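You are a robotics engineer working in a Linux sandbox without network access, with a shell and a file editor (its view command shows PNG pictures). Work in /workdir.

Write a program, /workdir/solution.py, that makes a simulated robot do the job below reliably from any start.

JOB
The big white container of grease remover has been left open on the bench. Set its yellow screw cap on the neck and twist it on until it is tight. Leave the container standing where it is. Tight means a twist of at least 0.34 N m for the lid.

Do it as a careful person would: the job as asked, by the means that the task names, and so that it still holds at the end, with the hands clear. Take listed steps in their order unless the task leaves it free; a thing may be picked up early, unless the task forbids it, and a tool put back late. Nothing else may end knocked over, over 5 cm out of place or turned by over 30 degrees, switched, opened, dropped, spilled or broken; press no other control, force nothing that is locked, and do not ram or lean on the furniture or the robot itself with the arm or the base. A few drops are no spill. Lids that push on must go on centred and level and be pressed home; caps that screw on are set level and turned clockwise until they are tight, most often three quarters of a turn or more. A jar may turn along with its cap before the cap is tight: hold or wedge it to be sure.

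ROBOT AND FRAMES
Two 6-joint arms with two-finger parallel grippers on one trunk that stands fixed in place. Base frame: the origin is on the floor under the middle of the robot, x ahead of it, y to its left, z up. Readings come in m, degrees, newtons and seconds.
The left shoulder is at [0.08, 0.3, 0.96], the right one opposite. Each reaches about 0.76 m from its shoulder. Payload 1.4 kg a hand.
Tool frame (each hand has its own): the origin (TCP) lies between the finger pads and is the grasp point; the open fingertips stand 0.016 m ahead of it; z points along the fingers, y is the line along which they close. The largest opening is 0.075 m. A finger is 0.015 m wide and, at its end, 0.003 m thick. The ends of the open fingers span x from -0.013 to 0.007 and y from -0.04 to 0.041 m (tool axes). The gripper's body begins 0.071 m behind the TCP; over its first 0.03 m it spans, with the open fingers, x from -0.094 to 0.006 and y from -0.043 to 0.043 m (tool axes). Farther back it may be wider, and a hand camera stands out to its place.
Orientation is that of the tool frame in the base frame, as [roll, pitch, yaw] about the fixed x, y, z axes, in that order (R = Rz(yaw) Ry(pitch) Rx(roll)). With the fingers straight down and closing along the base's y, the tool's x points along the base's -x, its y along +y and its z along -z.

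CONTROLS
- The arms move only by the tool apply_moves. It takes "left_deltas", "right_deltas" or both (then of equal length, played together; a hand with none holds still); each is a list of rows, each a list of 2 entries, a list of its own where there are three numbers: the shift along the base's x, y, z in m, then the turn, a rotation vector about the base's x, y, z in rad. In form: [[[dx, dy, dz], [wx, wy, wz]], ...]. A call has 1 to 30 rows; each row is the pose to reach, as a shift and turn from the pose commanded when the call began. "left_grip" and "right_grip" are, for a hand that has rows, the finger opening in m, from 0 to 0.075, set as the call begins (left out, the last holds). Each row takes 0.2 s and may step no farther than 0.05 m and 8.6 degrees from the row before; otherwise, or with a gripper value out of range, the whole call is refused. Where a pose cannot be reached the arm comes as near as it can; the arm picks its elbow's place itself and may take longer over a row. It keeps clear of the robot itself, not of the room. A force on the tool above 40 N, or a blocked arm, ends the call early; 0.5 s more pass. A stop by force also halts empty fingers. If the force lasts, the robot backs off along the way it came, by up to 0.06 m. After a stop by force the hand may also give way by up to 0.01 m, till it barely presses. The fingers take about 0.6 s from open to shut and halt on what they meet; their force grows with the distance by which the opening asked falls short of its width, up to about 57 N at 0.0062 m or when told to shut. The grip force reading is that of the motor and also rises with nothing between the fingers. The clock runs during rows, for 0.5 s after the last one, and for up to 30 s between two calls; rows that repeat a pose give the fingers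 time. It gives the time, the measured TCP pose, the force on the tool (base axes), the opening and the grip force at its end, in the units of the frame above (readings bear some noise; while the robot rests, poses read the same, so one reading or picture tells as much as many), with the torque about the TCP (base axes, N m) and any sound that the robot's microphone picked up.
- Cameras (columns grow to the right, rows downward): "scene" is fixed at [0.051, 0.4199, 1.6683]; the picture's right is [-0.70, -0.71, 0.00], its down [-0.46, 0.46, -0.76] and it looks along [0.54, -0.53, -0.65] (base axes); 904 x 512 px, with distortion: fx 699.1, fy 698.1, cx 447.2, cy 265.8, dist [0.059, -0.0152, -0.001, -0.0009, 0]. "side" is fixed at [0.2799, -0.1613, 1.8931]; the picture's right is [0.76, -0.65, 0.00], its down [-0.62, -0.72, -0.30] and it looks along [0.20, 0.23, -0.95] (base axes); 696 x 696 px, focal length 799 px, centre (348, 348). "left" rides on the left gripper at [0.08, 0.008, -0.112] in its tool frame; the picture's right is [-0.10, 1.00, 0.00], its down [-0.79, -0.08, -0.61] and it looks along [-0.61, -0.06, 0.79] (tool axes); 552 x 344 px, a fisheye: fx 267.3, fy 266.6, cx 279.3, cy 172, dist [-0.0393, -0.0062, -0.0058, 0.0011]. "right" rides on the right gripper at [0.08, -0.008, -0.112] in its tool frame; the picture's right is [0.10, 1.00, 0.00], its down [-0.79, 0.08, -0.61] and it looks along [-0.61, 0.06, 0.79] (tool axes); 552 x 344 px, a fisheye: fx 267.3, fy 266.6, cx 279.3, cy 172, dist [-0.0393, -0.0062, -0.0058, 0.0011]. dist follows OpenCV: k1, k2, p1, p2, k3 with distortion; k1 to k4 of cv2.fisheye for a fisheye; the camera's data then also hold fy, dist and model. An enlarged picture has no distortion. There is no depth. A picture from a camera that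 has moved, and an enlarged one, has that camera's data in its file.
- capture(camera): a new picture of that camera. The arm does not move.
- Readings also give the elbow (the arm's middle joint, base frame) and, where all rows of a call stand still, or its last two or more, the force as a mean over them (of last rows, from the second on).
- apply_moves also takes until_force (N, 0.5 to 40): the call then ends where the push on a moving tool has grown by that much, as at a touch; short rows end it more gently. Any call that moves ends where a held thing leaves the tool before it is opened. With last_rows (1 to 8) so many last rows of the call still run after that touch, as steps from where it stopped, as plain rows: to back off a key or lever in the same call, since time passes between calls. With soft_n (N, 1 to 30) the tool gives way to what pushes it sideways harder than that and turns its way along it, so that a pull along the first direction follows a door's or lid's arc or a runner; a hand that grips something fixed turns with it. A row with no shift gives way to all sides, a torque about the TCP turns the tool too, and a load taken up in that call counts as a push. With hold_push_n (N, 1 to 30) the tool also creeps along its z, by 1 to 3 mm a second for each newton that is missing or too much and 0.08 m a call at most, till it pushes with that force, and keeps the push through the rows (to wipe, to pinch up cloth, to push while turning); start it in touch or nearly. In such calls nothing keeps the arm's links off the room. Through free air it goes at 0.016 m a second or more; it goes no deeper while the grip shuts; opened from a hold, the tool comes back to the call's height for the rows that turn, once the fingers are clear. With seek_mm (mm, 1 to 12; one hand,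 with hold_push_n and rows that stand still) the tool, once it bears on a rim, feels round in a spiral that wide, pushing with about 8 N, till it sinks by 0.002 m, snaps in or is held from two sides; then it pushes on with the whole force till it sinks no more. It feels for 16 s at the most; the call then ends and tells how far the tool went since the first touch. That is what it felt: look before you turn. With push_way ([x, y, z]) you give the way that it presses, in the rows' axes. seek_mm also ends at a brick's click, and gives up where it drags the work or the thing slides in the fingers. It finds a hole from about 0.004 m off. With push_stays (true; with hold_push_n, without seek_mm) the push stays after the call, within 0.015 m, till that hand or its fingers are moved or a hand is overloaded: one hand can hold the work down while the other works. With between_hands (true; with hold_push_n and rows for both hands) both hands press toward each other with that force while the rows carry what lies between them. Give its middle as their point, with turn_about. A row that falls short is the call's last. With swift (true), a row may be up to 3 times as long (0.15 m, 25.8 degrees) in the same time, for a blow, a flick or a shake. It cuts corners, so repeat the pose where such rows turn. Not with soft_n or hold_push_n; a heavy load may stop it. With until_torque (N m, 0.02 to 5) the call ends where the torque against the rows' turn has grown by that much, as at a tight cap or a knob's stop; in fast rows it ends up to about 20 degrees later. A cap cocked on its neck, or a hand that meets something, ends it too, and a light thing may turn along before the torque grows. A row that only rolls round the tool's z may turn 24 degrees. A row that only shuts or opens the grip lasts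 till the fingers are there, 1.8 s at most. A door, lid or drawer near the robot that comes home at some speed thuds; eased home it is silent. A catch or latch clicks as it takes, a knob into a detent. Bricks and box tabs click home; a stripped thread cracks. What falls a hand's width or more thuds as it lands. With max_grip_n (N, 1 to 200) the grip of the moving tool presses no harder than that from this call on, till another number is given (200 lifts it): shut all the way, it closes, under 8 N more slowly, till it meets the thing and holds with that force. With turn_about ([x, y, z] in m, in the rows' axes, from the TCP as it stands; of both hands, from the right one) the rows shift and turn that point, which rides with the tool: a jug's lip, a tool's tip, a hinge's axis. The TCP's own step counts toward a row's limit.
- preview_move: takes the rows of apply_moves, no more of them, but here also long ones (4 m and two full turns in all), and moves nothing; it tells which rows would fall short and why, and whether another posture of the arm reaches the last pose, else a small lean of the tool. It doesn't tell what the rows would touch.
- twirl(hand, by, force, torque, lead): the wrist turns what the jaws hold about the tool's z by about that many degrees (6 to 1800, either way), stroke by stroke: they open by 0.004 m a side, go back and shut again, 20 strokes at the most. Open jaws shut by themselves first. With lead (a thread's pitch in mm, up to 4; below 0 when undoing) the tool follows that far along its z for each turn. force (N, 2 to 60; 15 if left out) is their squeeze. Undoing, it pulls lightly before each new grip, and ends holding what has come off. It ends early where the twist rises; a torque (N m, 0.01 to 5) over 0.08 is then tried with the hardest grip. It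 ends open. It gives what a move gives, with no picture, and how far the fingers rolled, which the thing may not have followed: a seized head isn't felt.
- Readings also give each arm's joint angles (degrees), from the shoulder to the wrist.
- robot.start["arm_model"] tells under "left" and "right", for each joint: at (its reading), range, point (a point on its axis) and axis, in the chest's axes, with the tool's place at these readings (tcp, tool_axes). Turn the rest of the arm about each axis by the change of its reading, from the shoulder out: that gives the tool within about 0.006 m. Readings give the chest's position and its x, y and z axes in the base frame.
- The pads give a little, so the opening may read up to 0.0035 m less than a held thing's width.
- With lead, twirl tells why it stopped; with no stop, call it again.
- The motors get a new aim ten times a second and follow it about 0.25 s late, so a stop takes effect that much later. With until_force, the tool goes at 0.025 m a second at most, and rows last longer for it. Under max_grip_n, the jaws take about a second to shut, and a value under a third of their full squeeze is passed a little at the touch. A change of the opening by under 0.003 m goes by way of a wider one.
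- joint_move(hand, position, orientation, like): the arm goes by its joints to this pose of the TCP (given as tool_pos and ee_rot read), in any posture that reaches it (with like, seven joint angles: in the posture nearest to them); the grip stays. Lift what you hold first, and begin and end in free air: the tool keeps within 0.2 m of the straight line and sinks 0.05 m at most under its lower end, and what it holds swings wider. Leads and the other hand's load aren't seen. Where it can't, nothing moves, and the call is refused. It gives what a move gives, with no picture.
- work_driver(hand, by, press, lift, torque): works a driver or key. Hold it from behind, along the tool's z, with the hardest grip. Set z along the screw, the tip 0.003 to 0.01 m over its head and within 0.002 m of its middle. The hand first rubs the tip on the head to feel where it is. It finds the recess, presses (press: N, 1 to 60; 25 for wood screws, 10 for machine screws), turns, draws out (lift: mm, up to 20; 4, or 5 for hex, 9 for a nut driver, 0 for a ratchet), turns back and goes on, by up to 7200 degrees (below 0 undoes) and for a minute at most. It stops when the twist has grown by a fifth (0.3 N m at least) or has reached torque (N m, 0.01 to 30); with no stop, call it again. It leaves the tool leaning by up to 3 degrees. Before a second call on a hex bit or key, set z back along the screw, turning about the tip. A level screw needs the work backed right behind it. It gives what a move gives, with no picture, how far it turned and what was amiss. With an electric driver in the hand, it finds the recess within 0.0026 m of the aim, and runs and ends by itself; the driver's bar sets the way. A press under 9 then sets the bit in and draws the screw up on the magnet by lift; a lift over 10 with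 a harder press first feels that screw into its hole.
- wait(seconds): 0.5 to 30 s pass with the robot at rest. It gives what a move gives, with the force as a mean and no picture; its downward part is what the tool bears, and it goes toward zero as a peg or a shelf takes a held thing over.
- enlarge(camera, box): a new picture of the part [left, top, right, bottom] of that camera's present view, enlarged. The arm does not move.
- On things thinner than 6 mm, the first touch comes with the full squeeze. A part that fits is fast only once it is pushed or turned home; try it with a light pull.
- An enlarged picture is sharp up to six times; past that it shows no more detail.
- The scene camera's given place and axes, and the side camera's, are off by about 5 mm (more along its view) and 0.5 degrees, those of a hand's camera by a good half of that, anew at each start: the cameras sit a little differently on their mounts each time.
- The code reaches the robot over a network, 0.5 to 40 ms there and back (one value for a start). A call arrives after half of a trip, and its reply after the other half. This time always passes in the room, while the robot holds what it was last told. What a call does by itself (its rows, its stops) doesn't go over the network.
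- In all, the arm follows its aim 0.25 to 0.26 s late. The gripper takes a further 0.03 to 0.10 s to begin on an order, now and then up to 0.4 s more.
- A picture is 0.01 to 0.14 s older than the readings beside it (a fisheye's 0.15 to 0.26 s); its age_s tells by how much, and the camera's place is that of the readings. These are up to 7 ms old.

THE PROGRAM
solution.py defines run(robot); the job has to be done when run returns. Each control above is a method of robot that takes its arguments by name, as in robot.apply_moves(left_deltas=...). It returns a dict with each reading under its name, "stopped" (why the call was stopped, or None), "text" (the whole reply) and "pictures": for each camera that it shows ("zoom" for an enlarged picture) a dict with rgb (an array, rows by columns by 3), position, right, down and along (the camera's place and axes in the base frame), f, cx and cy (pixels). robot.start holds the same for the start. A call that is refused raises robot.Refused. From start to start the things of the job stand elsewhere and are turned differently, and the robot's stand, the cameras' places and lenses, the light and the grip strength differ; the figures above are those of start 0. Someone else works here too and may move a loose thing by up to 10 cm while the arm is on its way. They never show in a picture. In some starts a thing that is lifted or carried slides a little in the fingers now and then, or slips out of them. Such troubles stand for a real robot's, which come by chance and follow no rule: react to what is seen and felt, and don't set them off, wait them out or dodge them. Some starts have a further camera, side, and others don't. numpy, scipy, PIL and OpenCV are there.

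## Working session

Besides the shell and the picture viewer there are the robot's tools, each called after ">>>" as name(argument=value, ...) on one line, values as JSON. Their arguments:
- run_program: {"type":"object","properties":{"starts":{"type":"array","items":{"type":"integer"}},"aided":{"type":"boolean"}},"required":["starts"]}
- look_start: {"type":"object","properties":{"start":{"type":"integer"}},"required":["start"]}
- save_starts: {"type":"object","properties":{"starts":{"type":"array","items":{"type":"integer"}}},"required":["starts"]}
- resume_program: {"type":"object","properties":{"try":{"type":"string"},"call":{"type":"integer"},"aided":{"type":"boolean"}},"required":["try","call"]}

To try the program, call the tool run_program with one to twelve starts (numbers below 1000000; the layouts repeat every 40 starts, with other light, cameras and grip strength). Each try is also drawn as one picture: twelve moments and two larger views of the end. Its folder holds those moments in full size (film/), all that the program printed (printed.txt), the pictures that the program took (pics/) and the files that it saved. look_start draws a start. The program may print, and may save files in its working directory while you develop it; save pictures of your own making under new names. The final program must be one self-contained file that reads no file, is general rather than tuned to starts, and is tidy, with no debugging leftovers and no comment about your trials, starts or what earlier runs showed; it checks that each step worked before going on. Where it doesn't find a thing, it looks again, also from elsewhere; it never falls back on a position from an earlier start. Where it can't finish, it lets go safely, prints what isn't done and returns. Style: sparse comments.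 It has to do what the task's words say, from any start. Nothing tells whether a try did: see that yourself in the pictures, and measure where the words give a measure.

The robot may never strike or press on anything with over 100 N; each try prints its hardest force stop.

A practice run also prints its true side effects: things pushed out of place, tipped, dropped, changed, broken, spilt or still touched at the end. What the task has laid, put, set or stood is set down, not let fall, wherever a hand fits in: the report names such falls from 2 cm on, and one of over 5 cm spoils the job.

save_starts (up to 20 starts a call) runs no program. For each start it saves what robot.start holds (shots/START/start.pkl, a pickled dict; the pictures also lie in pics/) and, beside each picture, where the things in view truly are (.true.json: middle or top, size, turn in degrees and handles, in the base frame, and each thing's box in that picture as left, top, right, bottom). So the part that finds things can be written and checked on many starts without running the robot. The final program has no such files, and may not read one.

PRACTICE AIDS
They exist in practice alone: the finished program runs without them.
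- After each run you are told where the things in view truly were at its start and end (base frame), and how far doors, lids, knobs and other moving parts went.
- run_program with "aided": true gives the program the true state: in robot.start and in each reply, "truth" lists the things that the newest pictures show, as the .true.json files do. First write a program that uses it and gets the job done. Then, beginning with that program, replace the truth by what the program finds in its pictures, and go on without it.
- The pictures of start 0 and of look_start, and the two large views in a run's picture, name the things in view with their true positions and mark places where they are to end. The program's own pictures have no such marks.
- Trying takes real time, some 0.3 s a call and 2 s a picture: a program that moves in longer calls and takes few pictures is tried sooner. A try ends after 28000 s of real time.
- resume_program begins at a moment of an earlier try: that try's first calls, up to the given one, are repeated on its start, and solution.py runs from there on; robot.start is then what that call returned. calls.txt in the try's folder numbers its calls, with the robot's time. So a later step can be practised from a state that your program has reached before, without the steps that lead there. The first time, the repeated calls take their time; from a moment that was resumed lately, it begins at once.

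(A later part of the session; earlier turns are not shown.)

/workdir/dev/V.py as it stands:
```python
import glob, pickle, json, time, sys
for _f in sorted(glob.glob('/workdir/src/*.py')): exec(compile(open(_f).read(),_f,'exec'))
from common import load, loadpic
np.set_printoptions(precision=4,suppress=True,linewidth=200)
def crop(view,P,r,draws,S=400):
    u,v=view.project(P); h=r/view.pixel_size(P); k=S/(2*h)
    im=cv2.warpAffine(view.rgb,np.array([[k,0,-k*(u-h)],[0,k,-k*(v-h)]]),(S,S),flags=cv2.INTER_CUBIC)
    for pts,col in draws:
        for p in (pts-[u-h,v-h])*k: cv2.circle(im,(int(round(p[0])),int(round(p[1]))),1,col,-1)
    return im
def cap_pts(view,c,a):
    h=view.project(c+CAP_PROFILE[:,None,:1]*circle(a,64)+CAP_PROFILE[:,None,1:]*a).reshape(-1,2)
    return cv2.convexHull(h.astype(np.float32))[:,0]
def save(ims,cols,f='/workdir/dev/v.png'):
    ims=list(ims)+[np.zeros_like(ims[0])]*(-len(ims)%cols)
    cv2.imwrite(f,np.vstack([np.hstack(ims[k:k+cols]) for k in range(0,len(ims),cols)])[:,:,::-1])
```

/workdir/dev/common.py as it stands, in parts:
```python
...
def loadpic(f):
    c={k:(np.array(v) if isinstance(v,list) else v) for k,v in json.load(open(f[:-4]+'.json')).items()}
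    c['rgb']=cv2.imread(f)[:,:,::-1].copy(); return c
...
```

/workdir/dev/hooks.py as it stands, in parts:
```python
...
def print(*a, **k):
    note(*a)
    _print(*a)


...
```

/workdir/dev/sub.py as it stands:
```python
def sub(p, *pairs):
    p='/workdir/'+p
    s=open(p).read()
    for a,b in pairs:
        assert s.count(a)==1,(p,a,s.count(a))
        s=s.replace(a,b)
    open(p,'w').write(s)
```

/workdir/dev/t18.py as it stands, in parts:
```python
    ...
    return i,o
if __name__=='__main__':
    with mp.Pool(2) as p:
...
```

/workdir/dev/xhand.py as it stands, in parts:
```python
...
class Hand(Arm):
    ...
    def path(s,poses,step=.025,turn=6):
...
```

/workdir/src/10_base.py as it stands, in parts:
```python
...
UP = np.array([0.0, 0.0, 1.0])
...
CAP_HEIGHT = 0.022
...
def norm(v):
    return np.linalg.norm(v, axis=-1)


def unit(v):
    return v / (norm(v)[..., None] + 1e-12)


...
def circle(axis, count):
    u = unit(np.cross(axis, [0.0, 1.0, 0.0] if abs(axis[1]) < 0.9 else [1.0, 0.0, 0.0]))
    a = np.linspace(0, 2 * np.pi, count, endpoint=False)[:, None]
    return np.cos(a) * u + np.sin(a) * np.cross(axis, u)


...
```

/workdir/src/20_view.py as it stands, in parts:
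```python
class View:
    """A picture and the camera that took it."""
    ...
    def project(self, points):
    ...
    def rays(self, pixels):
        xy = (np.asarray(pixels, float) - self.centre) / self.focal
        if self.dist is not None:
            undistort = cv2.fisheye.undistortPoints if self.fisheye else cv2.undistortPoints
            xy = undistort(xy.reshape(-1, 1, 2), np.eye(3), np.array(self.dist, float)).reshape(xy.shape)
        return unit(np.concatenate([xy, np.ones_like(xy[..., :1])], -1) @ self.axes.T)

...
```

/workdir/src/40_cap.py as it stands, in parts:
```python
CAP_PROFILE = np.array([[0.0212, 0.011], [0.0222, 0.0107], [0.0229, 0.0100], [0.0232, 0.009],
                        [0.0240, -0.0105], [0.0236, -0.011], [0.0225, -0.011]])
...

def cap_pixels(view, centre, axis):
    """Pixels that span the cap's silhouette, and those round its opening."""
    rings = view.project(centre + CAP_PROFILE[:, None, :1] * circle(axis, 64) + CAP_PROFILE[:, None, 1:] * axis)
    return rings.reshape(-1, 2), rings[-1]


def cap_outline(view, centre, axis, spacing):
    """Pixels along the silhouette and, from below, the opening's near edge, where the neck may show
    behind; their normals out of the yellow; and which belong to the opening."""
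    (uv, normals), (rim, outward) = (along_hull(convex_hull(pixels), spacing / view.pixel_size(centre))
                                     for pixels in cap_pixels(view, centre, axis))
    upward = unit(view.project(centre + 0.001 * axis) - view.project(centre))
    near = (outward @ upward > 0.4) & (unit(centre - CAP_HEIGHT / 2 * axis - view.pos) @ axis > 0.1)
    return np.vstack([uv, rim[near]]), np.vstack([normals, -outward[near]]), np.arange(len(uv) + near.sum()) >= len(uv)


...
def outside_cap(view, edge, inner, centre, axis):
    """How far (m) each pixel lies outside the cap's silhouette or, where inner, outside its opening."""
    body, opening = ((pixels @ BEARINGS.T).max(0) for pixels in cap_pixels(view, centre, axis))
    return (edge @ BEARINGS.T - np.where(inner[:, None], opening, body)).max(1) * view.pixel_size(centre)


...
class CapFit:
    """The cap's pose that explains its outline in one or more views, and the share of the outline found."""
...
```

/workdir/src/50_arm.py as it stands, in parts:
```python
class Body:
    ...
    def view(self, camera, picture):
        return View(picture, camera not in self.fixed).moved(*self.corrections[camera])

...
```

```bash
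cd /workdir && cat src/80_job.py dev/hooks.py
```

```text
ATTEMPTS = 7


class Job:
    def __init__(self, robot):
        self.body, self.room = Body(robot), Room()
        self.arms = [Arm(self.body, side) for side in ("left", "right")]
        self.scout = Scout(self.body, self.room, self.arms)
        self.busy, self.hold = None, None  # the arm that is at the cap, and its hold while it carries it
        self.seated = self.tight = False

    def approach(self, arm, true, guess, reach):
        """Sight the cap with the arm's own camera and set the arm right by it."""
        fit = self.scout.own_view(arm, guess, reach=reach)
        if not fit.ok or norm(fit.centre - guess) > 1.3 * reach:
            raise Setback("the cap is not where it was seen")
        return arm.calibrate(fit, true)

    def take(self, arm, cap):
        arm.shut()
        if not arm.holds_cap():
            raise Setback("the fingers missed the cap")
        self.hold, self.room.cap = Hold(arm, cap, UP), None

    def check_hold(self):
        arm = self.hold.arm
        self.body.settle()
        if not arm.holds_cap():
            raise Setback("the cap slipped from the fingers")
        fit = self.scout.own_view(arm, *self.hold.cap())
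        if fit.ok:
            self.hold = Hold(arm, fit.centre, fit.axis)

    def pick(self, arm, yaw, pitch):
        scout, seen = self.scout, self.room.cap
        scout.travel(arm, arm.reach(*viewing_pose(seen, yaw, pitch, FAR)))
        scout.check_jug()
        scout.check_cap()
        cap = self.approach(arm, seen, seen, 0.05)
        self.busy = arm
        arm.glide(viewing_pose(cap, yaw, pitch, NEAR))
        cap = self.approach(arm, seen, cap, 0.015)
        arm.glide(grip_pose(cap, yaw, pitch, 0.008, 0.014), grip_pose(cap, yaw, pitch), step=0.012, settle=1)
        place, axes = self.lift(arm, cap, pitch)
        cap = place + axes @ self.hold.centre
        if np.abs((grip_pose(cap, yaw, pitch)[0] - place) @ axes)[[0, 2]].max() > 0.006:
            log("regrip", grip_pose(cap, yaw, pitch)[0] - place)  # DEV
            arm.glide((place + 0.02 * UP, axes), (place, axes), step=0.012, settle=1)
            self.hold, self.room.cap = None, cap
            arm.open()
            arm.glide(grip_pose(cap, yaw, pitch), settle=1)
            self.lift(arm, cap, pitch)
        scout.check_jug()

    def lift(self, arm, cap, pitch):
        """Grip the cap, lift it and see how it sits; gives the pose in which it was gripped."""
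        self.take(arm, cap)
        place, axes = arm.pose()
        arm.glide((place + 0.02 * UP, axes), (place + carrying_height(pitch) * UP, axes))
        self.check_hold()
        return place, axes

    def carry(self, goal):
        arm = self.hold.arm
        arm.swing(level_route(self.room, arm, arm.pose(), goal, self.scout.other_balls(arm)))
        self.check_hold()

    def set_down(self, spot, yaw):
        arm = self.hold.arm
        self.carry(self.hold.pose(yaw, spot + carrying_height(self.hold.pitch) * UP))
        arm.glide(*[self.hold.pose(yaw, spot + up * UP) for up in (0.02, 0.004, -0.002)], step=0.012)
        self.hold, self.room.cap = None, spot
        self.let_go(arm)

    def let_go(self, arm):
        """Open the fingers, back away from the cap and go to rest."""
        if arm is self.busy:
            arm.relax()
            arm.open()
            place, axes = arm.pose()
            arm.follow(arm.line([(place - back * axes[:, 2] + up * UP, axes) for back, up in ((0.02, 0.01), (0.08, 0.025))])[0])
            self.busy = None
        self.scout.travel(arm, arm.rest)
        if arm.reading("grip_width") < 0.07:
            arm.open()

    def put_back(self):
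        """Return the cap in the hand to a free place on the bench."""
        room, arm = self.room, self.hold.arm
        arm.relax()
        cap = self.hold.cap()[0]
        if norm(cap - room.mouth) < 0.07:
            place, axes = arm.pose()
            lifted = place + max(MOUTH_Z + CAP_ON_THREAD + 0.03 - cap[2], 0.02) * UP
            arm.follow(arm.line([(lifted, axes), (lifted - 0.08 * heading(arm.yaw()), axes)])[0])
        self.check_hold()
        with suppress(Setback):
            self.scout.check_jug()
        spots = edge_spots(room)
        merit, yaws, _ = best_grips(room, arm, spots, [self.hold.pitch])
        best = np.argmax(merit - 0.05 * norm(spots - cap))
        self.set_down(spots[best], yaws[best])

    def withdraw(self):
        for arm in sorted(self.arms, key=lambda arm: arm is self.busy):
            if self.hold and self.hold.arm is arm and arm.holds_cap():
                self.put_back()
            self.let_go(arm)
            arm.offset = np.zeros(6)
        self.hold = None

    def ready_cap(self):
        """Arm, pitch and yaw for a grip from the side, for which the cap may have to be moved first."""
        for _ in range(3):
            capper, level, yaw = side_grip_plan(self.room, self.arms)
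            log("plan", capper.side, level, yaw)  # DEV
            if yaw is not None:
                return capper, level, yaw
            arm, pitch, yaw, spot, spot_yaw = staging_plan(self.room, self.arms, capper, level)
            log("stage", arm.side, pitch, yaw, spot, spot_yaw)  # DEV
            self.pick(arm, yaw, pitch)
            self.set_down(spot, spot_yaw)
            self.scout.survey()
        raise Setback("the cap does not come to lie where it can be gripped")

    def set_cap_on(self):
        room, scout = self.room, self.scout
        arm, pitch, yaw = self.ready_cap()
        facing = arm.facing(room.mouth)
        standoff = standoff_pose(room.mouth, facing, pitch)
        route = level_route(room, arm, grip_pose(room.cap, yaw, pitch, up=carrying_height(pitch)), standoff, scout.other_balls(arm))
        stroke = arm.solve(*grip_pose(room.mouth, facing + np.array([-30, 0, 30]), pitch))[0]
        viewing = arm.solve(*viewing_pose(room.cap, yaw, pitch, FAR))[0]
        scout.post_watch(scout.other(arm), facing, arm.balls(np.vstack([route[::3], stroke, viewing])))
        self.pick(arm, yaw, pitch)
        self.carry(standoff)
        scout.check_neck()
        checkpoint(self, "standoff", yaw=facing)  # DEV
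        self.seat(facing)

    def sight_held_cap(self, hold, reach=0.012):
        """The hold as the cameras round the neck have it, which makes up for the arm's own errors."""
        self.body.settle()
        if not hold.arm.holds_cap():
            raise Setback("the cap slipped from the fingers")
        fit = self.scout.all_views(*hold.cap(), reach)
        if not fit.ok or fit.error > 0.001:
            raise Setback("the cap in the hand is not clearly seen")
        return Hold(hold.arm, fit.centre, fit.axis)

    def seat(self, yaw):
        """Set the cap level on the neck, and rock it round under a light push till it slides down."""
        arm, mouth, ways = self.hold.arm, self.room.mouth, heading(yaw + np.array([0, 90]))

        def pose(up, out=(0, 0), lean=(0, 0)):
            """For the cap so many mm over the thread, shifted (mm) and leant (degrees) ahead and left."""
            centre = mouth + (CAP_ON_THREAD + 0.001 * up) * UP + 0.001 * np.dot(out, ways)
            return hold.pose(yaw, centre, unit(UP + np.radians(lean) @ ways))

        def offset():
            return self.sight_held_cap(hold, 0.02).cap()[0] - mouth

        hold = self.sight_held_cap(self.hold, 0.03)
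        for attempt in range(5):
            for up in (16, 8, 8, 8, 8):
                arm.glide(pose(up))
                hold = self.sight_held_cap(hold)
                if up == 8 and norm((hold.cap()[0] - mouth)[:2]) < 0.0013:
                    break
            arm.glide(pose(2), pose(-5), pose(-12))
            for push in (8, 12, 16):
                height = offset()[2]
                if height < CAP_SEATED + 0.007 or (push > 8 and height > CAP_ON_THREAD - 0.002):
                    break
                ring = heading(np.linspace(0, 360 * (-1)**attempt, 13))[:, :2]
                arm.glide(*[pose(-push, -way * [3, 5 if push == 8 else 2], 4 * way) for way in ring], pose(-push - 6))
            if push == 16 or height < CAP_SEATED + 0.007:
                arm.glide(pose(-16), effort=(1.5, 0))
                if (np.abs(offset() - CAP_SEATED * UP) < 0.0035).all():
                    arm.relax()
                    arm.open()
                    self.hold, self.seated = None, True
                    checkpoint(self, "seated")  # DEV
                    return
            arm.glide(pose(0), pose(16))
            self.check_hold()
        raise Setback("the cap does not go over the neck")

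    def reach_for_cap(self):
        """Bring the open fingers of the better placed hand round the cap on the neck."""
        room = self.room
        arm = max(self.arms, key=lambda arm: capping_plan(room, arm)[0])
        true, yaw, pitch = room.mouth + CAP_SEATED * UP, arm.facing(room.mouth), turning_plan(room, arm, 0.003)[1]
        self.scout.travel(arm, arm.reach(*grip_pose(true, yaw, pitch, 0.09, 0.02)))
        cap = self.approach(arm, true, true, 0.05)
        self.busy = arm
        arm.glide(grip_pose(cap, yaw, pitch, 0.045, 0.012))
        cap = self.approach(arm, true, cap, 0.015)
        arm.glide(grip_pose(cap, yaw, pitch), step=0.012)
        if not self.seated:
            arm.trim_height(cap[2])
            self.take(arm, cap)
            raise Setback("the cap does not sit right on the neck")

    def tighten(self):
        arm, true = self.busy, self.room.mouth + CAP_SEATED * UP
        turner, cap = Turner(self.scout, arm), arm.pose()[0]
        arm.glide(sighting_pose(cap, arm.yaw(), turner.pitch), step=0.012)
        self.approach(arm, true, cap, 0.02)
        self.tight = turner.tighten()
        if not self.tight and turner.turned > 720:
            self.seated = False
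            raise Setback("the cap does not take the thread")
        if not self.tight:
            raise Trouble("the cap does not take the full twist")
        self.let_go(arm)
        self.scout.all_views(true)  # DEV

    def work(self):
        self.scout.survey()
        if not self.room.capped:
            self.seated = self.tight = False
            self.set_cap_on()
            self.tighten()
        elif not self.tight:
            self.reach_for_cap()
            self.tighten()
        else:
            return True
        return False


def run(robot):
    robot = Counting(robot)  # DEV
    job, setbacks = Job(robot), 0
    while setbacks < ATTEMPTS:
        try:
            job.withdraw()
            if job.work():
                print("Done: the cap is on the container and tight.")
                return
        except Setback as setback:
            setbacks += 1
            print(f"Setback: {setback}.")
        except (Trouble, robot.Refused) as trouble:
            print(f"Giving up: {trouble}.")
            break
    for _ in range(2):
        with suppress(Setback, robot.Refused):
            job.withdraw()
    if not job.tight:
        print("Not done: the cap is", "on the neck but not tight." if job.seated else "not screwed on.")


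np.set_printoptions(precision=4, suppress=True, linewidth=220)
TRUTH = {}
CALLS = [0]


_print, _file = print, open("log.txt", "a")


def note(*a, **k):
    _print(*a, file=_file, flush=True)


def print(*a, **k):
    note(*a)
    _print(*a)


def log(*a):
    note("  >", *a)


def _take(reply):
    for t in reply.get("truth", []) or []:
        TRUTH[t["name"].split()[0]] = t


def _true():
    L, J = TRUTH.get("lid"), TRUTH.get("grease")
    if not L or not J:
        return ""
    d = np.array(L["centre"]) - np.r_[J["centre"][:2], MOUTH_Z]
    where = f"rel{np.round(d * 1e3).astype(int).tolist()}" if norm(d) < 0.1 else f"{L['centre']}"
    return f"lid {where} y{L['yaw']} t{L['tilt']} jug{J['centre'][:2]} y{J['yaw']} t{J['tilt']}".replace(", ", " ")


def _ypr(R):
    return np.degrees([np.arctan2(-R[0, 1], R[1, 1]), np.arctan2(-R[2, 2], -R[2, 0]), np.arcsin(R[2, 1])]).round(1)


def _dev(self, arguments=None):
    o = self.readings
    _take(self.robot.start) if not TRUTH else None
    _take(o)
    if arguments is None:
        return
    h = "left" if "left_deltas" in arguments else "right"
    R = Rotation.from_euler("xyz", o[h + "_ee_rot"], degrees=True).as_matrix()
    note(f"t{o['time_s']:.0f} {h[0]} n{len(arguments[h + '_deltas'])} {np.array(o[h + '_tool_pos'])} {_ypr(R)} F{np.round(o[h + '_contact_force']).astype(int)} Mz{o[h + '_moment'][2]:.2f} w{o[h + '_grip_width'] * 1e3:.1f} {_true()}",
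          o.get("stopped") or "", o.get("heard") or "", *[o[k] for k in o if "out of reach" in k], flush=True)


Body.dev = _dev


def log_own(job, arm, fit):
    p, R = arm.pose()
    yaw = _ypr(R)[0]
    F = np.column_stack([heading(yaw), heading(yaw + 90), UP])
    log("own", arm.side, fit.ok, round(fit.share, 2), fit.centre, "d", ((fit.centre - p) @ F * 1e3).round(1), "tilt", np.degrees(fit.axis @ F)[:2].round(1))


def log_held(job, fit, views, guess, axis):
    log("held", fit.ok, np.round(getattr(fit, "shares", 0), 2), ((fit.centre - job.room.mouth) * 1e3).round(1), "tilt", np.degrees(fit.axis)[:2].round(1),
        round(angle_between(fit.axis, UP), 1), "err", round(fit.error * 1e3, 2), "surprise", ((fit.centre - guess) * 1e3).round(1), round(angle_between(axis, fit.axis), 1), _true())
    tiles = []
    for view in views:
        u, v = view.project(fit.centre)
        h = 0.05 / view.pixel_size(fit.centre)
        k = 300 / (2 * h)
        im = cv2.warpAffine(view.rgb, np.array([[k, 0, -k * (u - h)], [0, k, -k * (v - h)]]), (300, 300), flags=cv2.INTER_AREA)
        hull = view.project(fit.centre + CAP_PROFILE[:, None, :1] * circle(fit.axis, 64) + CAP_PROFILE[:, None, 1:] * fit.axis).reshape(-1, 2)
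        for pts, col in ((cv2.convexHull(hull.astype(np.float32))[:, 0], (255, 0, 0)), (view.project(job.room.mouth + NECK_RADIUS * circle(UP, 40)), (0, 0, 255))):
            for q in (pts - [u - h, v - h]) * k:
                cv2.circle(im, (int(round(q[0])), int(round(q[1]))), 1, col, -1)
        tiles.append(im)
    CALLS[0] += 1
    if tiles:
        cv2.imwrite(f"held_{CALLS[0]:02d}.png", np.hstack(tiles)[:, :, ::-1])


import pickle


class Counting:
    def __init__(self, robot, count=0):
        self._robot, self.count = robot, count

    def __getattr__(self, name):
        thing = getattr(self._robot, name)
        if name in ("apply_moves", "wait", "capture", "enlarge"):
            def call(**k):
                self.count += 1
                return thing(**k)
            return call
        return thing


def checkpoint(job, name, **extra):
    job.body.still = False
    job.body.settle()
    robot, readings = job.body.robot, job.body.readings
    for v in job.body.latest.values():
        v.edge_maps = {}
        vars(v).pop('colours', None), vars(v).pop('yellow', None)
    seen = {}

    def enc(o):
        if isinstance(o, (Job, Body, Room, Arm, Scout, Hold, View)):
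            if id(o) not in seen:
                seen[id(o)] = None
                seen[id(o)] = (type(o).__name__, {k: enc(v) for k, v in vars(o).items() if k not in ("robot", "readings")})
            return ("@", id(o))
        if isinstance(o, list):
            return [enc(v) for v in o]
        if isinstance(o, dict):
            return {k: enc(v) for k, v in o.items()}
        return o
    root = enc(job)
    pickle.dump([root, seen, extra, robot.count, dict(TRUTH)], open(f"{name}.pkl", "wb"))
    log("checkpoint", name, "call", robot.count)


def restore(robot, path):
    root, seen, extra, count, truth = pickle.load(open(path, "rb"))
    TRUTH.update(truth)
    made = {k: object.__new__(globals()[cls]) for k, (cls, _) in seen.items()}

    def dec(o):
        if isinstance(o, tuple) and len(o) == 2 and isinstance(o[0], str) and o[0] == "@":
            return made[o[1]]
        if isinstance(o, list):
            return [dec(v) for v in o]
        if isinstance(o, dict):
            return {k: dec(v) for k, v in o.items()}
        return o
    for k, (_, d) in seen.items():
        vars(made[k]).update(dec(d))
    job = dec(root)
    job.body.robot, job.body.readings = Counting(robot, count), robot.start
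    return job, extra
```

```bash
cd /workdir && cat dev/t19.py dev/t20.py dev/pics.py dev/show.sh; ls dev; cat runs/032_start72/log.txt | cut -c1-200 | head -70
```

```text
from V import *
ims=[]
for a in sys.argv[1:]:
    run,idx=a.split(':')
    for i in idx.split(','):
        f=glob.glob(f'/workdir/runs/{run}/pics/{int(i):03d}_*.png')[0]; v=View(loadpic(f),True)
        # guess: centre ray at a distance from box size
        ray=v.rays(v.size/2.); half=np.arccos(v.rays(np.array([0,v.size[1]/2.]))@ray); g=v.pos+ray*0.04/np.tan(half)
        fit=CapFit([v],g,UP,0.01,4.0); print(run,i,round(fit.share,2),fit.centre,np.degrees(fit.axis[:2]).round(1),round(fit.error*1e3,2))
        e,inner,w=edges_near_cap(v,fit.centre,fit.axis,.001)
        ims.append(crop(v,fit.centre,.04,[(cap_pts(v,fit.centre,fit.axis),(255,0,0)),(e[w>.5],(0,0,255))],450))
save(ims,min(3,len(ims)))
from V import *
ims=[]
for a in sys.argv[1:]:
    run,idx=a.split(':')
    for i in idx.split(','):
        f=glob.glob(f'/workdir/runs/{run}/pics/{int(i):03d}_*.png')[0]; pic=loadpic(f); v=View(pic,pic['position'][2]<1.6)
        g=v.on_level(v.size/2.,MOUTH_Z)
        c,ax,sh=fit_neck(v,g,0.006); print(run,i,c,ax,round(sh,2))
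        uv,n,seen,dark=neck_outline(v,c,ax,wall_depth(v,c))
        ims.append(crop(v,c,.04,[(uv[:120],(255,0,0)),(uv[120:][seen[120:]],(0,0,255))],450))
save(ims,min(3,len(ims)))
import sys, glob, cv2, numpy as np
# pics.py cols height run:idx,idx ...
cols, H = int(sys.argv[1]), int(sys.argv[2]); ims=[]
for a in sys.argv[3:]:
    run, idx = a.split(':')
    for i in idx.split(','):
        f = glob.glob(f'/workdir/runs/{run}/{i}') if '.png' in i else glob.glob(f'/workdir/runs/{run}/pics/{int(i):03d}_*.png')
        im = cv2.imread(f[0]); k=H/im.shape[0]; im=cv2.resize(im,None,fx=k,fy=k,interpolation=cv2.INTER_AREA)[:H]
        cv2.putText(im, run[4:]+' '+f[0].split('/')[-1][:-4], (3,14), 0, .45, (0,0,255), 1); ims.append(im)
rows=[np.hstack(ims[k:k+cols]) for k in range(0,len(ims),cols)]; W=max(r.shape[1] for r in rows)
cv2.imwrite('/workdir/dev/v.png', np.vstack([np.pad(r,((0,0),(0,W-r.shape[1]),(0,0))) for r in rows]))
#!/bin/bash
# compact digest of a run
f=/workdir/runs/$1/log.txt; [ -f $f ] || f=/workdir/runs/$1/printed.txt
python - "$f" <<'PY'
import sys,re
out=[];tw=[]
last=''
for l in open(sys.argv[1]):
    l=l.rstrip()
    if re.match(r't\d+ ',l):
        last=l
        if not re.search(r' t\d+\s*$',l) and 'jug' in l or ('jug' not in l and not re.search(r'w[\d.]+\s*$',l)): out.append(l[:220])
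        continue
    if l.startswith('  > twist'):
        m=re.search(r'\] y(-?\d+)\.0 t\d+ jug.*y(-?\d+)\.0',last)
        tw.append(l.split()[2]+(f'@{(int(m[1])-int(m[2]))%360}' if m else '')); continue
    if tw: out.append('  tw '+' '.join(tw)); tw=[]
    if l.startswith('  > own') and 'True' in l and '-o' not in sys.argv: continue
    if l.startswith('  > neck') or l.startswith('  > jug') : continue
    out.append(re.sub(r'(\d\.\d{4})\d+',r'\1',l)[:200])
print('\n'.join(out))
PY
40_cap_old.py
40_cap_v2.py
V.py
build.py
capfit0.py
common.py
e1.py
e10.py
e2.py
e3.py
e4.py
e5.py
e6.py
e7.py
e8.py
e9.py
hooks.py
kin.py
m14.py
m_a.png
m_b.png
m_side.png
mont.py
obs0.py
pics.py
ramp.py
show.sh
src_old_1
sub.py
summ.py
t1.py
t10.py
t11.py
t12.py
t13.py
t14.py
t15.py
t16.py
t17.py
t18.py
t19.py
t2.py
t20.py
t3.py
t4.py
t5.py
t6.py
t7.py
t8.py
t9.py
v.png
v1.png
v2.png
x1.py
x2.py
x3.py
x4.py
x5.py
x6.py
x7.py
xarm.py
xhand.py
xlib.py
  > jug side 0.6 [0.7075 0.1025 1.071 ] 174 False
  > neck side [0.7087 0.1021 1.0682] [0.0003 0.0001 1.    ] 0.97
  > jug scene 0.43 [0.695 0.11  1.071] 174 False
  > neck scene [0.6939 0.1139 1.0684] [-0.0007 -0.0004  1.    ] 0.99
  > survey 0.5280000000000002 [0.7072 0.1016 1.071 ] 174 False [ 0.6276 -0.0836  0.811 ] ['side', 'scene']
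  > plan left 2 None
  > stage right 55 20.856692992484387 [ 0.584 -0.06   0.811] 24.595325984828666
t9 r n15 [ 0.5794 -0.1027  0.9348] [20.6 54.9  0.2] F[-8 -3 -3] Mz-0.03 w75.0 lid [0.63 -0.083 0.811] y-90.0 t0 jug[0.709 0.103] y170.0 t0  
  > jug side 0.59 [0.7075 0.1025 1.071 ] 174 False
  > neck side [0.7072 0.1016 1.071 ] [0.0003 0.0001 1.    ] 0.97
  > own right True 1.0 [ 0.6405 -0.0772  0.8113] d [  66.1    2.2 -123.7] tilt [0.3 0.9]
  > calibrate right [-13.   -6.5  -0.3] [-0.4 -1.3  1.7  0.5 -0.5  0.6] [1.7 0.8 0.1 2.2 1. ]
t14 r n8 [ 0.6365 -0.0768  0.86  ] [21.4 53.9 -0.8] F[-4 -2  0] Mz0.01 w75.0 lid [0.63 -0.083 0.811] y-90.0 t0 jug[0.709 0.103] y170.0 t0  
  > own right True 1.0 [ 0.6342 -0.0797  0.8148] d [  2.8   0.7 -47.1] tilt [1.1 0.3]
  > calibrate right [-6.6 -3.9 -3.8] [-0.6 -1.7  3.2 -0.5 -0.7  0.8] [2.3 0.9 0.1 2.4 1. ]
t18 r n8 [ 0.6371 -0.076   0.819 ] [21.8 54.  -1.1] F[-15  -6   0] Mz-0.02 w75.0 lid [0.63 -0.083 0.811] y-90.0 t0 jug[0.709 0.103] y170.0 t0  
t20 r n1 [ 0.6373 -0.0761  0.8194] [21.9 54.  -1.2] F[-4 -2  0] Mz0.03 w46.0 lid [0.63 -0.083 0.811] y-90.0 t0 jug[0.709 0.103] y170.0 t0  
t22 r n6 [ 0.6368 -0.0761  0.8472] [21.9 54.  -1.2] F[10  3 -2] Mz0.03 w46.0 lid [0.629 -0.083 0.838] y-90.0 t0 jug[0.709 0.103] y170.0 t0  
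  > own right True 0.97 [ 0.6328 -0.0807  0.8387] d [ 2.2  1.3 -6.5] tilt [ 0.9 -0. ]
  > jug side 0.59 [0.7075 0.1025 1.071 ] 174 False
  > neck side [0.7072 0.1016 1.0711] [0.0003 0.0001 1.    ] 0.98
t26 r n7 [ 0.5895 -0.0545  0.8467] [25.6 53.7 -1.1] F[ 8  4 -1] Mz0.02 w46.0 lid [0.582 -0.061 0.838] y-86.0 t0 jug[0.709 0.103] y170.0 t0  
  > own right True 0.96 [ 0.5833 -0.06    0.8376] d [ 2.7  1.2 -6.4] tilt [ 0.7 -0. ]
t30 r n7 [ 0.5899 -0.0544  0.8197] [25.6 52.8 -1.1] F[-2 -1  1] Mz0.02 w46.0 lid [0.583 -0.061 0.812] y-86.0 t1 jug[0.709 0.103] y170.0 t0  
t30 r n2 [ 0.5907 -0.0546  0.8202] [25.5 52.5 -1.1] F[0 0 0] Mz-0.02 w46.0 lid [0.583 -0.06 0.812] y-86.0 t1 jug[0.709 0.103] y170.0 t0  
t31 r n1 [ 0.5908 -0.0546  0.8201] [25.4 52.5 -1.2] F[0 0 0] Mz0.01 w75.0 lid [0.583 -0.06 0.811] y-86.0 t0 jug[0.709 0.103] y170.0 t0  
t34 r n9 [ 0.5493 -0.0743  0.9115] [25.5 52.1 -1.2] F[5 3 0] Mz0.01 w75.0 lid [0.583 -0.06 0.811] y-86.0 t0 jug[0.709 0.103] y170.0 t0  
t37 r n15 [ 0.4102 -0.3018  0.8855] [ 1.6 89.  -1.2] F[7 1 2] Mz-0.03 w75.0 lid [0.583 -0.06 0.811] y-86.0 t0 jug[0.709 0.103] y170.0 t0  
  > jug side 0.59 [0.7075 0.1025 1.071 ] 174 False
  > neck side [0.7073 0.1016 1.0709] [0.0002 0.     1.    ] 0.98
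  > jug scene 0.43 [0.7075 0.1    1.071 ] 174 False
  > neck scene [0.7073 0.1012 1.0711] [-0.0006 -0.0005  1.    ] 0.99
  > survey 0.5280000000000002 [0.7072 0.1016 1.071 ] 174 False [ 0.5805 -0.0609  0.811 ] ['side', 'scene']
  > plan left 2 -2.73672567764887
t45 r n1 [ 0.4087 -0.3026  0.8861] [ 1.7 88.9 -1.2] F[3 0 0] Mz-0.02 w0.0 lid [0.583 -0.06 0.811] y-86.0 t0 jug[0.709 0.103] y170.0 t0  
t52 r n30 [ 0.6547 -0.0855  1.171 ] [ 80.   24.7 -63.3] F[-14  -2  -5] Mz-0.08 w0.0 lid [0.583 -0.06 0.811] y-86.0 t0 jug[0.709 0.103] y170.0 t0  
t54 r n7 [ 0.6343 -0.043   1.2573] [133.   65.6 -88.8] F[-7 -2 -4] Mz-0.01 w0.0 lid [0.583 -0.06 0.811] y-86.0 t0 jug[0.709 0.103] y170.0 t0  
  > jug side 0.61 [0.7075 0.1025 1.071 ] 174 False
  > neck side [0.7071 0.1016 1.0712] [0.0003 0.0001 1.    ] 0.98
  > neck right [0.7044 0.1055 1.0614] [0.0224 0.0109 0.9997] 0.92
  > neck right [0.7073 0.1017 1.0711] [-0.0012  0.0008  1.    ] 0.91
t63 l n19 [ 0.4761 -0.0556  0.8936] [-2.9 26.1 -0.1] F[1 0 1] Mz-0.06 w75.0 lid [0.583 -0.06 0.811] y-86.0 t0 jug[0.709 0.103] y170.0 t0  
  > jug side 0.61 [0.7075 0.1025 1.071 ] 174 False
  > neck side [0.7072 0.1016 1.0711] [0.0002 0.0001 1.    ] 0.98
  > own left True 0.56 [ 0.611  -0.0791  0.8186] d [136.  -16.9 -74.7] tilt [ 3.  -0.5]
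  > calibrate left [-30.5  18.2  -7.6] [ 2.  -2.4  2.   5.5  2.6  0.3] [ 1.7 -0.6 -0.2  1.2 -1.3]
t68 l n9 [ 0.5862 -0.0634  0.8583] [-3.2 22.5 -4.2] F[-7  5  0] Mz0.05 w75.0 lid [0.583 -0.06 0.811] y-86.0 t0 jug[0.709 0.103] y170.0 t0  
  > own left True 0.59 [ 0.5494 -0.0665  0.8261] d [-12.2  -5.1 -29.5] tilt [-1.7  2. ]
Setback: the cap is not where it was seen.
t76 r n30 [ 0.5184 -0.2488  0.9233] [30.5 63.9  1.6] F[7 1 0] Mz0.07 w0.0 lid [0.583 -0.06 0.811] y-86.0 t0 jug[0.709 0.103] y170.0 t0  
t78 r n8 [ 0.4094 -0.301   0.885 ] [ 1.5 89.  -0.9] F[-3  0  0] Mz0.09 w0.0 lid [0.583 -0.06 0.811] y-86.0 t0 jug[0.709 0.103] y170.0 t0  
t80 r n1 [ 0.4083 -0.3014  0.8854] [ 1.4 89.3 -1. ] F[ 2  1 -1] Mz0.02 w75.0 lid [0.583 -0.06 0.811] y-86.0 t0 jug[0.709 0.103] y170.0 t0  
t80 l n2 [ 0.5861 -0.0641  0.859 ] [-3.2 22.5 -4.3] F[-2  2 -1] Mz-0.02 w75.0 lid [0.583 -0.06 0.811] y-86.0 t0 jug[0.709 0.103] y170.0 t0  
t81 l n1 [ 0.5861 -0.0641  0.859 ] [-3.2 22.5 -4.3] F[-2  0 -1] Mz0.04 w75.0 lid [0.583 -0.06 0.811] y-86.0 t0 jug[0.709 0.103] y170.0 t0  
t84 l n9 [ 0.5142 -0.0668  0.9183] [-3.2 22.7 -4.5] F[ 5 -4 -1] Mz-0.04 w75.0 lid [0.583 -0.06 0.811] y-86.0 t0 jug[0.709 0.103] y170.0 t0  
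t88 l n20 [0.4305 0.3058 0.8755] [ 0.9 84.4 -1.9] F[ 3  0 -1] Mz0.00 w75.0 lid [0.583 -0.06 0.811] y-86.0 t0 jug[0.709 0.103] y170.0 t0  
  > jug side 0.59 [0.7075 0.1025 1.071 ] 174 False
  > neck side [0.7071 0.1016 1.0712] [0.0003 0.0001 1.    ] 0.98
  > jug scene 0.44 [0.7075 0.1025 1.071 ] 174 False
  > neck scene [0.7069 0.1028 1.0703] [-0.0004 -0.0006  1.    ] 0.98
  > survey 0.5280000000000002 [0.7072 0.1016 1.071 ] 174 False [ 0.5806 -0.0608  0.811 ] ['side', 'scene']
  > plan left 2 -2.728216377112666
t96 r n1 [ 0.4078 -0.3022  0.8849] [ 1.2 89.2 -1.1] F[ 2  0 -2] Mz-0.02 w0.0 lid [0.583 -0.06 0.811] y-86.0 t0 jug[0.709 0.103] y170.0 t0  
t103 r n30 [ 0.6505 -0.0851  1.1737] [ 82.1  25.7 -65.1] F[-5 -2 -4] Mz-0.05 w0.0 lid [0.583 -0.06 0.811] y-86.0 t0 jug[0.709 0.103] y170.0 t0  
t104 r n6 [ 0.6345 -0.0508  1.246 ] [113.   46.4 -87.1] F[1 0 2] Mz-0.03 w0.0 lid [0.583 -0.06 0.811] y-86.0 t0 jug[0.709 0.103] y170.0 t0  
  > jug side 0.61 [0.7075 0.1025 1.071 ] 174 False
  > neck side [0.7073 0.1016 1.0709] [0.0002 0.0001 1.    ] 0.98
  > neck right [0.7132 0.1114 1.0696] [-0.0105  0.0118  0.9999] 0.92
  > neck right [0.7073 0.1018 1.0709] [-0.0006  0.0002  1.    ] 0.93
t113 l n19 [ 0.4747 -0.0555  0.8936] [-2.8 26.2  0.1] F[0 1 1] Mz-0.01 w75.0 lid [0.583 -0.06 0.811] y-86.0 t0 jug[0.709 0.103] y170.0 t0  
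```

```bash
cd /workdir && ls runs/032_start72/pics | head -60; ls runs | wc -l; du -sh runs; df -h . | tail -1
```

```text
000_left.json
000_left.png
000_right.json
000_right.png
000_scene.json
000_scene.png
000_side.json
000_side.png
001_side.json
001_side.png
002_scene.json
002_scene.png
003_zoom.json
003_zoom.png
004_zoom.json
004_zoom.png
007_side.json
007_side.png
009_zoom.json
009_zoom.png
010_side.json
010_side.png
011_scene.json
011_scene.png
012_right.json
012_right.png
013_zoom.json
013_zoom.png
016_right.json
016_right.png
017_zoom.json
017_zoom.png
023_right.json
023_right.png
024_zoom.json
024_zoom.png
025_side.json
025_side.png
027_zoom.json
027_zoom.png
030_right.json
030_right.png
031_zoom.json
031_zoom.png
039_side.json
039_side.png
040_scene.json
040_scene.png
042_zoom.json
042_zoom.png
043_zoom.json
043_zoom.png
049_side.json
049_side.png
051_zoom.json
051_zoom.png
052_right.json
052_right.png
053_zoom.json
053_zoom.png
68
2.9G	runs
/dev/vda        252G  4.7G   77G   6% /
```

```bash
cd /workdir && ls runs/032_start72/pics/*.png | sed -n 30,45p; ls runs/032_start78/pics/*left.png runs/032_start78/pics/*right.png | head -20; cat dev/V.py; grep -h "own" runs/03[12]_start*/log.txt | awk '{print $5}' | sort -n | uniq -c | awk '{printf "%s:%s ", $2,$1}'
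```

```text
runs/032_start72/pics/053_zoom.png
runs/032_start72/pics/054_zoom.png
runs/032_start72/pics/057_side.png
runs/032_start72/pics/060_zoom.png
runs/032_start72/pics/061_side.png
runs/032_start72/pics/062_left.png
runs/032_start72/pics/063_zoom.png
runs/032_start72/pics/066_left.png
runs/032_start72/pics/067_zoom.png
runs/032_start72/pics/077_side.png
runs/032_start72/pics/078_scene.png
runs/032_start72/pics/080_zoom.png
runs/032_start72/pics/081_zoom.png
runs/032_start72/pics/087_side.png
runs/032_start72/pics/089_zoom.png
runs/032_start72/pics/090_right.png
runs/032_start78/pics/000_left.png
runs/032_start78/pics/000_right.png
runs/032_start78/pics/011_right.png
runs/032_start78/pics/016_right.png
runs/032_start78/pics/023_right.png
runs/032_start78/pics/030_right.png
runs/032_start78/pics/053_right.png
runs/032_start78/pics/062_left.png
runs/032_start78/pics/067_left.png
runs/032_start78/pics/093_right.png
runs/032_start78/pics/102_left.png
runs/032_start78/pics/106_left.png
runs/032_start78/pics/129_right.png
runs/032_start78/pics/138_left.png
runs/032_start78/pics/142_left.png
runs/032_start78/pics/150_left.png
runs/032_start78/pics/157_left.png
runs/032_start78/pics/190_left.png
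runs/032_start78/pics/195_left.png
runs/032_start78/pics/207_left.png
import glob, pickle, json, time, sys
for _f in sorted(glob.glob('/workdir/src/*.py')): exec(compile(open(_f).read(),_f,'exec'))
from common import load, loadpic
np.set_printoptions(precision=4,suppress=True,linewidth=200)
def crop(view,P,r,draws,S=400):
    u,v=view.project(P); h=r/view.pixel_size(P); k=S/(2*h)
    im=cv2.warpAffine(view.rgb,np.array([[k,0,-k*(u-h)],[0,k,-k*(v-h)]]),(S,S),flags=cv2.INTER_CUBIC)
    for pts,col in draws:
        for p in (pts-[u-h,v-h])*k: cv2.circle(im,(int(round(p[0])),int(round(p[1]))),1,col,-1)
    return im
def cap_pts(view,c,a):
    h=view.project(c+CAP_PROFILE[:,None,:1]*circle(a,64)+CAP_PROFILE[:,None,1:]*a).reshape(-1,2)
    return cv2.convexHull(h.astype(np.float32))[:,0]
def save(ims,cols,f='/workdir/dev/v.png'):
    ims=list(ims)+[np.zeros_like(ims[0])]*(-len(ims)%cols)
    cv2.imwrite(f,np.vstack([np.hstack(ims[k:k+cols]) for k in range(0,len(ims),cols)])[:,:,::-1])
0.11:1 0.19:1 0.28:1 0.33:1 0.38:1 0.39:1 0.4:2 0.41:1 0.45:1 0.46:1 0.47:1 0.5:1 0.51:1 0.52:1 0.53:2 0.54:2 0.55:1 0.56:3 0.57:1 0.58:1 0.59:1 0.61:1 0.64:1 0.65:2 0.66:1 0.69:1 0.7:4 0.71:1 0.72:2 0.73:7 0.74:3 0.75:10 0.76:10 0.77:2 0.78:6 0.79:7 0.8:9 0.81:11 0.82:16 0.83:19 0.84:13 0.85:13 0.86:10 0.87:34 0.88:14 0.89:13 0.9:23 0.91:27 0.92:27 0.93:31 0.94:25 0.95:41 0.96:24 0.97:19 0.98:24 0.99:38 1.0:29 1.01:4 1.02:2 1.03:2 1.05:2 1.06:2 1.07:3 1.08:1 1.09:1 1.14:1 1.15:1 1.16:1 1.17:1 
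```

```bash
cd /workdir && python dev/pics.py 4 330 032_start72:62,63,66,67 032_start78:62,63,67,68
```

```text
(no output)
```

View /workdir/dev/v.png

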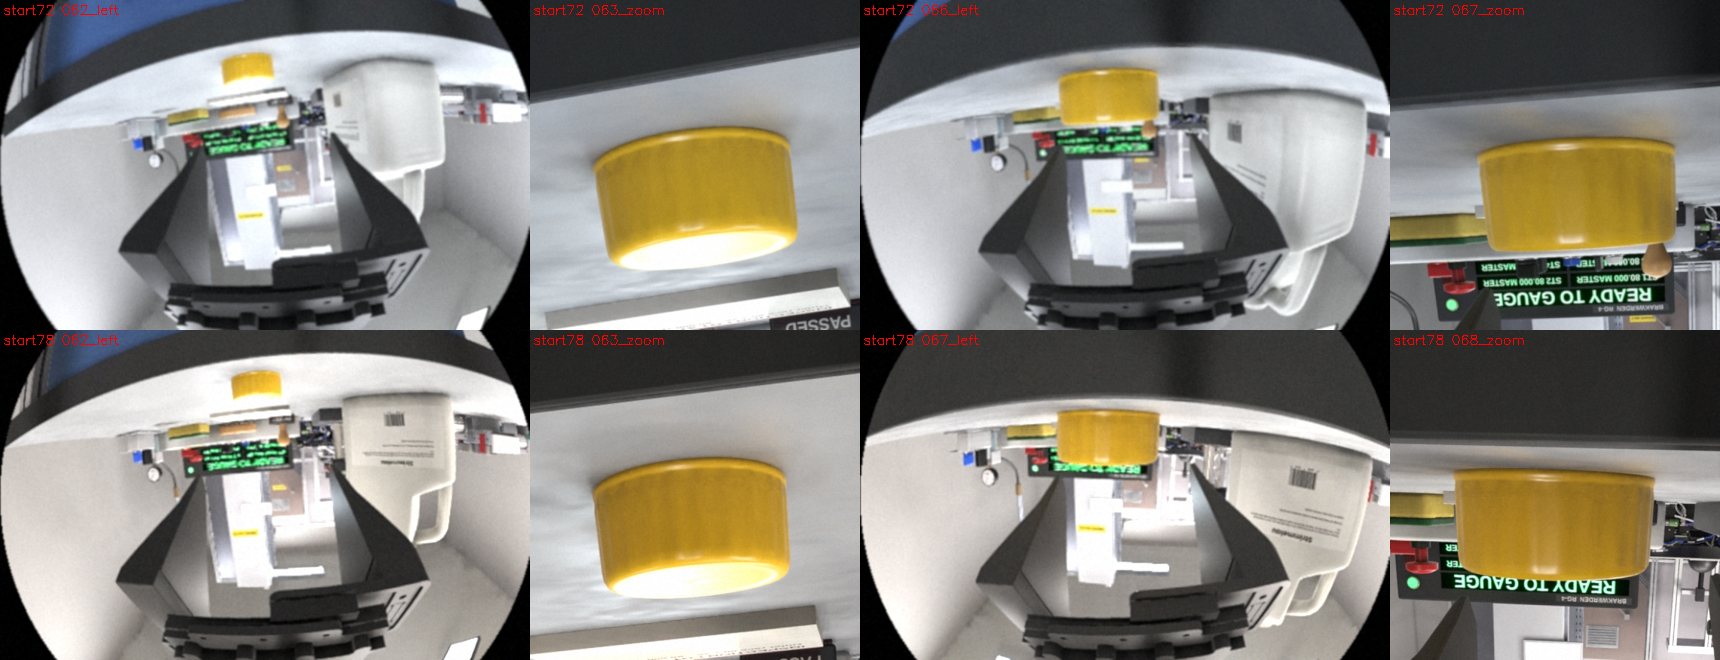

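```bash
cd /workdir && python - <<'E'
import sys; sys.path.insert(0,'dev')
from sub import sub
sub('src/40_cap.py',
('''def cap_pixels(view, centre, axis):
    """Pixels that span the cap's silhouette, and those round its opening."""
    rings = view.project(centre + CAP_PROFILE[:, None, :1] * circle(axis, 64) + CAP_PROFILE[:, None, 1:] * axis)
    return rings.reshape(-1, 2), rings[-1]
''','''def cap_pixels(view, centre, axis):
    """Pixels that span the cap's silhouette, and those round the face that is turned to the camera."""
    rings = view.project(centre + CAP_PROFILE[:, None, :1] * circle(axis, 64) + CAP_PROFILE[:, None, 1:] * axis)
    return rings.reshape(-1, 2), rings[0 if (view.pos - centre) @ axis > 0 else -1]
'''),
('''    """Pixels along the silhouette and, from below, the opening's near edge, where the neck may show
    behind; their normals out of the yellow; and which belong to the opening."""''',
'''    """Pixels along the silhouette and the face's near edge, behind which the neck or a glaring top
    may show; their normals out of the yellow; and which belong to the face."""'''),
('''    upward = unit(view.project(centre + 0.001 * axis) - view.project(centre))
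    near = (outward @ upward > 0.4) & (unit(centre - CAP_HEIGHT / 2 * axis - view.pos) @ axis > 0.1)
''','''    face = axis * np.sign((view.pos - centre) @ axis)
    to_wall = unit(view.project(centre - 0.001 * face) - view.project(centre))
    near = (outward @ to_wall > 0.4) & (0.1 < unit(view.pos - centre - CAP_HEIGHT / 2 * face) @ face < 0.85)
'''),
('''or, where inner, outside its opening."""
    body, opening =''','''or, where inner, outside its face."""
    body, face ='''),
('np.where(inner[:, None], opening, body)','np.where(inner[:, None], face, body)'))
E
python dev/t19.py 032_start72:63,67 032_start78:63,68,103,139
```

```text
032_start72 63 1.1 [ 0.5741 -0.0766  0.8298] [-2.4  2.8] 1.18
032_start72 67 0.95 [ 0.5751 -0.0703  0.8273] [-2.5  2.4] 0.62
032_start78 63 1.15 [ 0.5894 -0.0672  0.8135] [ 0.1 -0.5] 1.23
032_start78 68 0.88 [ 0.5908 -0.0641  0.8149] [-0.1 -0.6] 0.69
032_start78 103 1.17 [ 0.589  -0.0669  0.8138] [ 0.  -0.3] 1.21
032_start78 139 1.11 [ 0.5895 -0.0669  0.8138] [-0.1 -0.4] 1.23
```

View /workdir/dev/v.png

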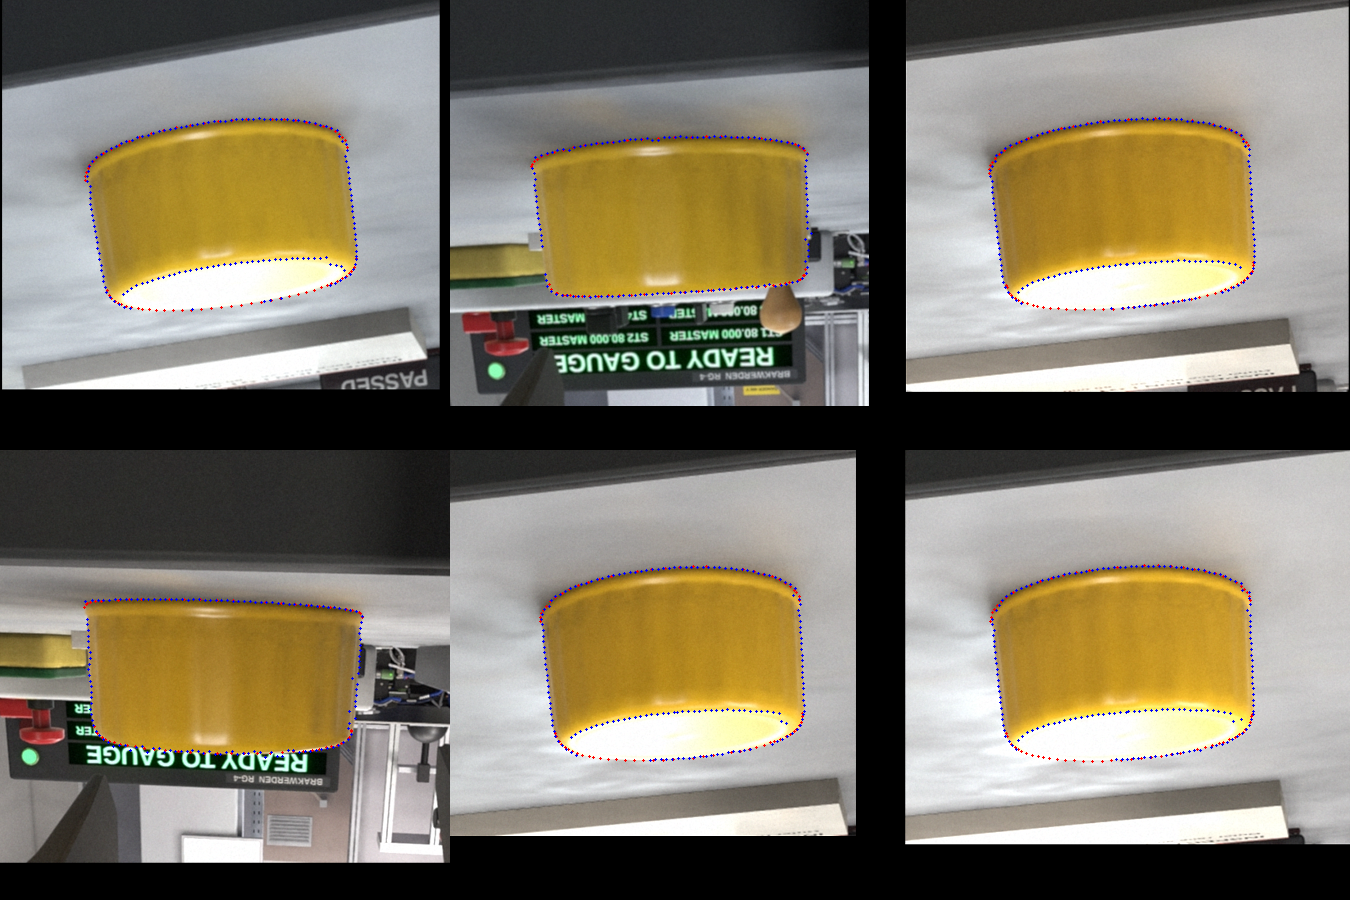

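```bash
cd /workdir && cat > dev/t21.py <<'E'
from V import *
import re,os
from multiprocessing import Pool
def pairs(run):
    fs=sorted(glob.glob(run+'/pics/*.png')); out=[]
    for a,b in zip(fs,fs[1:]):
        if re.search('(left|right).png',a) and 'zoom' in b and not a.split('/')[-1].startswith('000'): out.append((a,b))
    return out
def one(ab):
    a,b=ab; v=View(loadpic(b),True); w=View(loadpic(a),True)
    if norm(v.pos-w.pos)>0.01 or (v.yellow>0.3).mean()<0.03: return None
    ray=v.rays(v.size/2.); half=np.arccos(v.rays(np.array([0,v.size[1]/2.]))@ray); g=v.pos+ray*0.04/np.tan(half)
    ref=CapFit([v],g,UP,0.02,4.0)
    rng=np.random.default_rng(1); far=norm(g-v.pos)>0.19
    g2=ref.centre+unit(rng.normal(size=3))*(0.025 if far else 0.008)
    f1=CapFit([w],g2,UP,0.05 if far else 0.015,4.0); f2=CapFit([v],f1.centre,UP,0.01,4.0)
    return b[14:].replace('/pics/',':'),far,round(ref.share,2),round(f1.share,2),round(f2.share,2),round(norm(f1.centre-ref.centre)*1e3,1),round(norm(f2.centre-ref.centre)*1e3,1)
if __name__=='__main__':
    P=[p for r in sorted(glob.glob('/workdir/runs/03[12]_*')) for p in pairs(r)[:9]]
    R=[r for r in Pool(2).map(one,P) if r]
    print(len(R)); 
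    for r in R:
        if r[4]<0.7 or r[6]>2: print(r)
E
time OMP_NUM_THREADS=1 python dev/t21.py
```

```text
190
('031_start24:067_zoom.png', np.False_, np.float64(0.91), np.float64(0.66), np.float64(0.72), np.float64(13.0), np.float64(9.7))
('032_start41:031_zoom.png', np.False_, np.float64(0.64), np.float64(0.64), np.float64(0.64), np.float64(3.1), np.float64(0.1))
real	0m46.553s
user	1m27.659s
sys	0m3.393s
```

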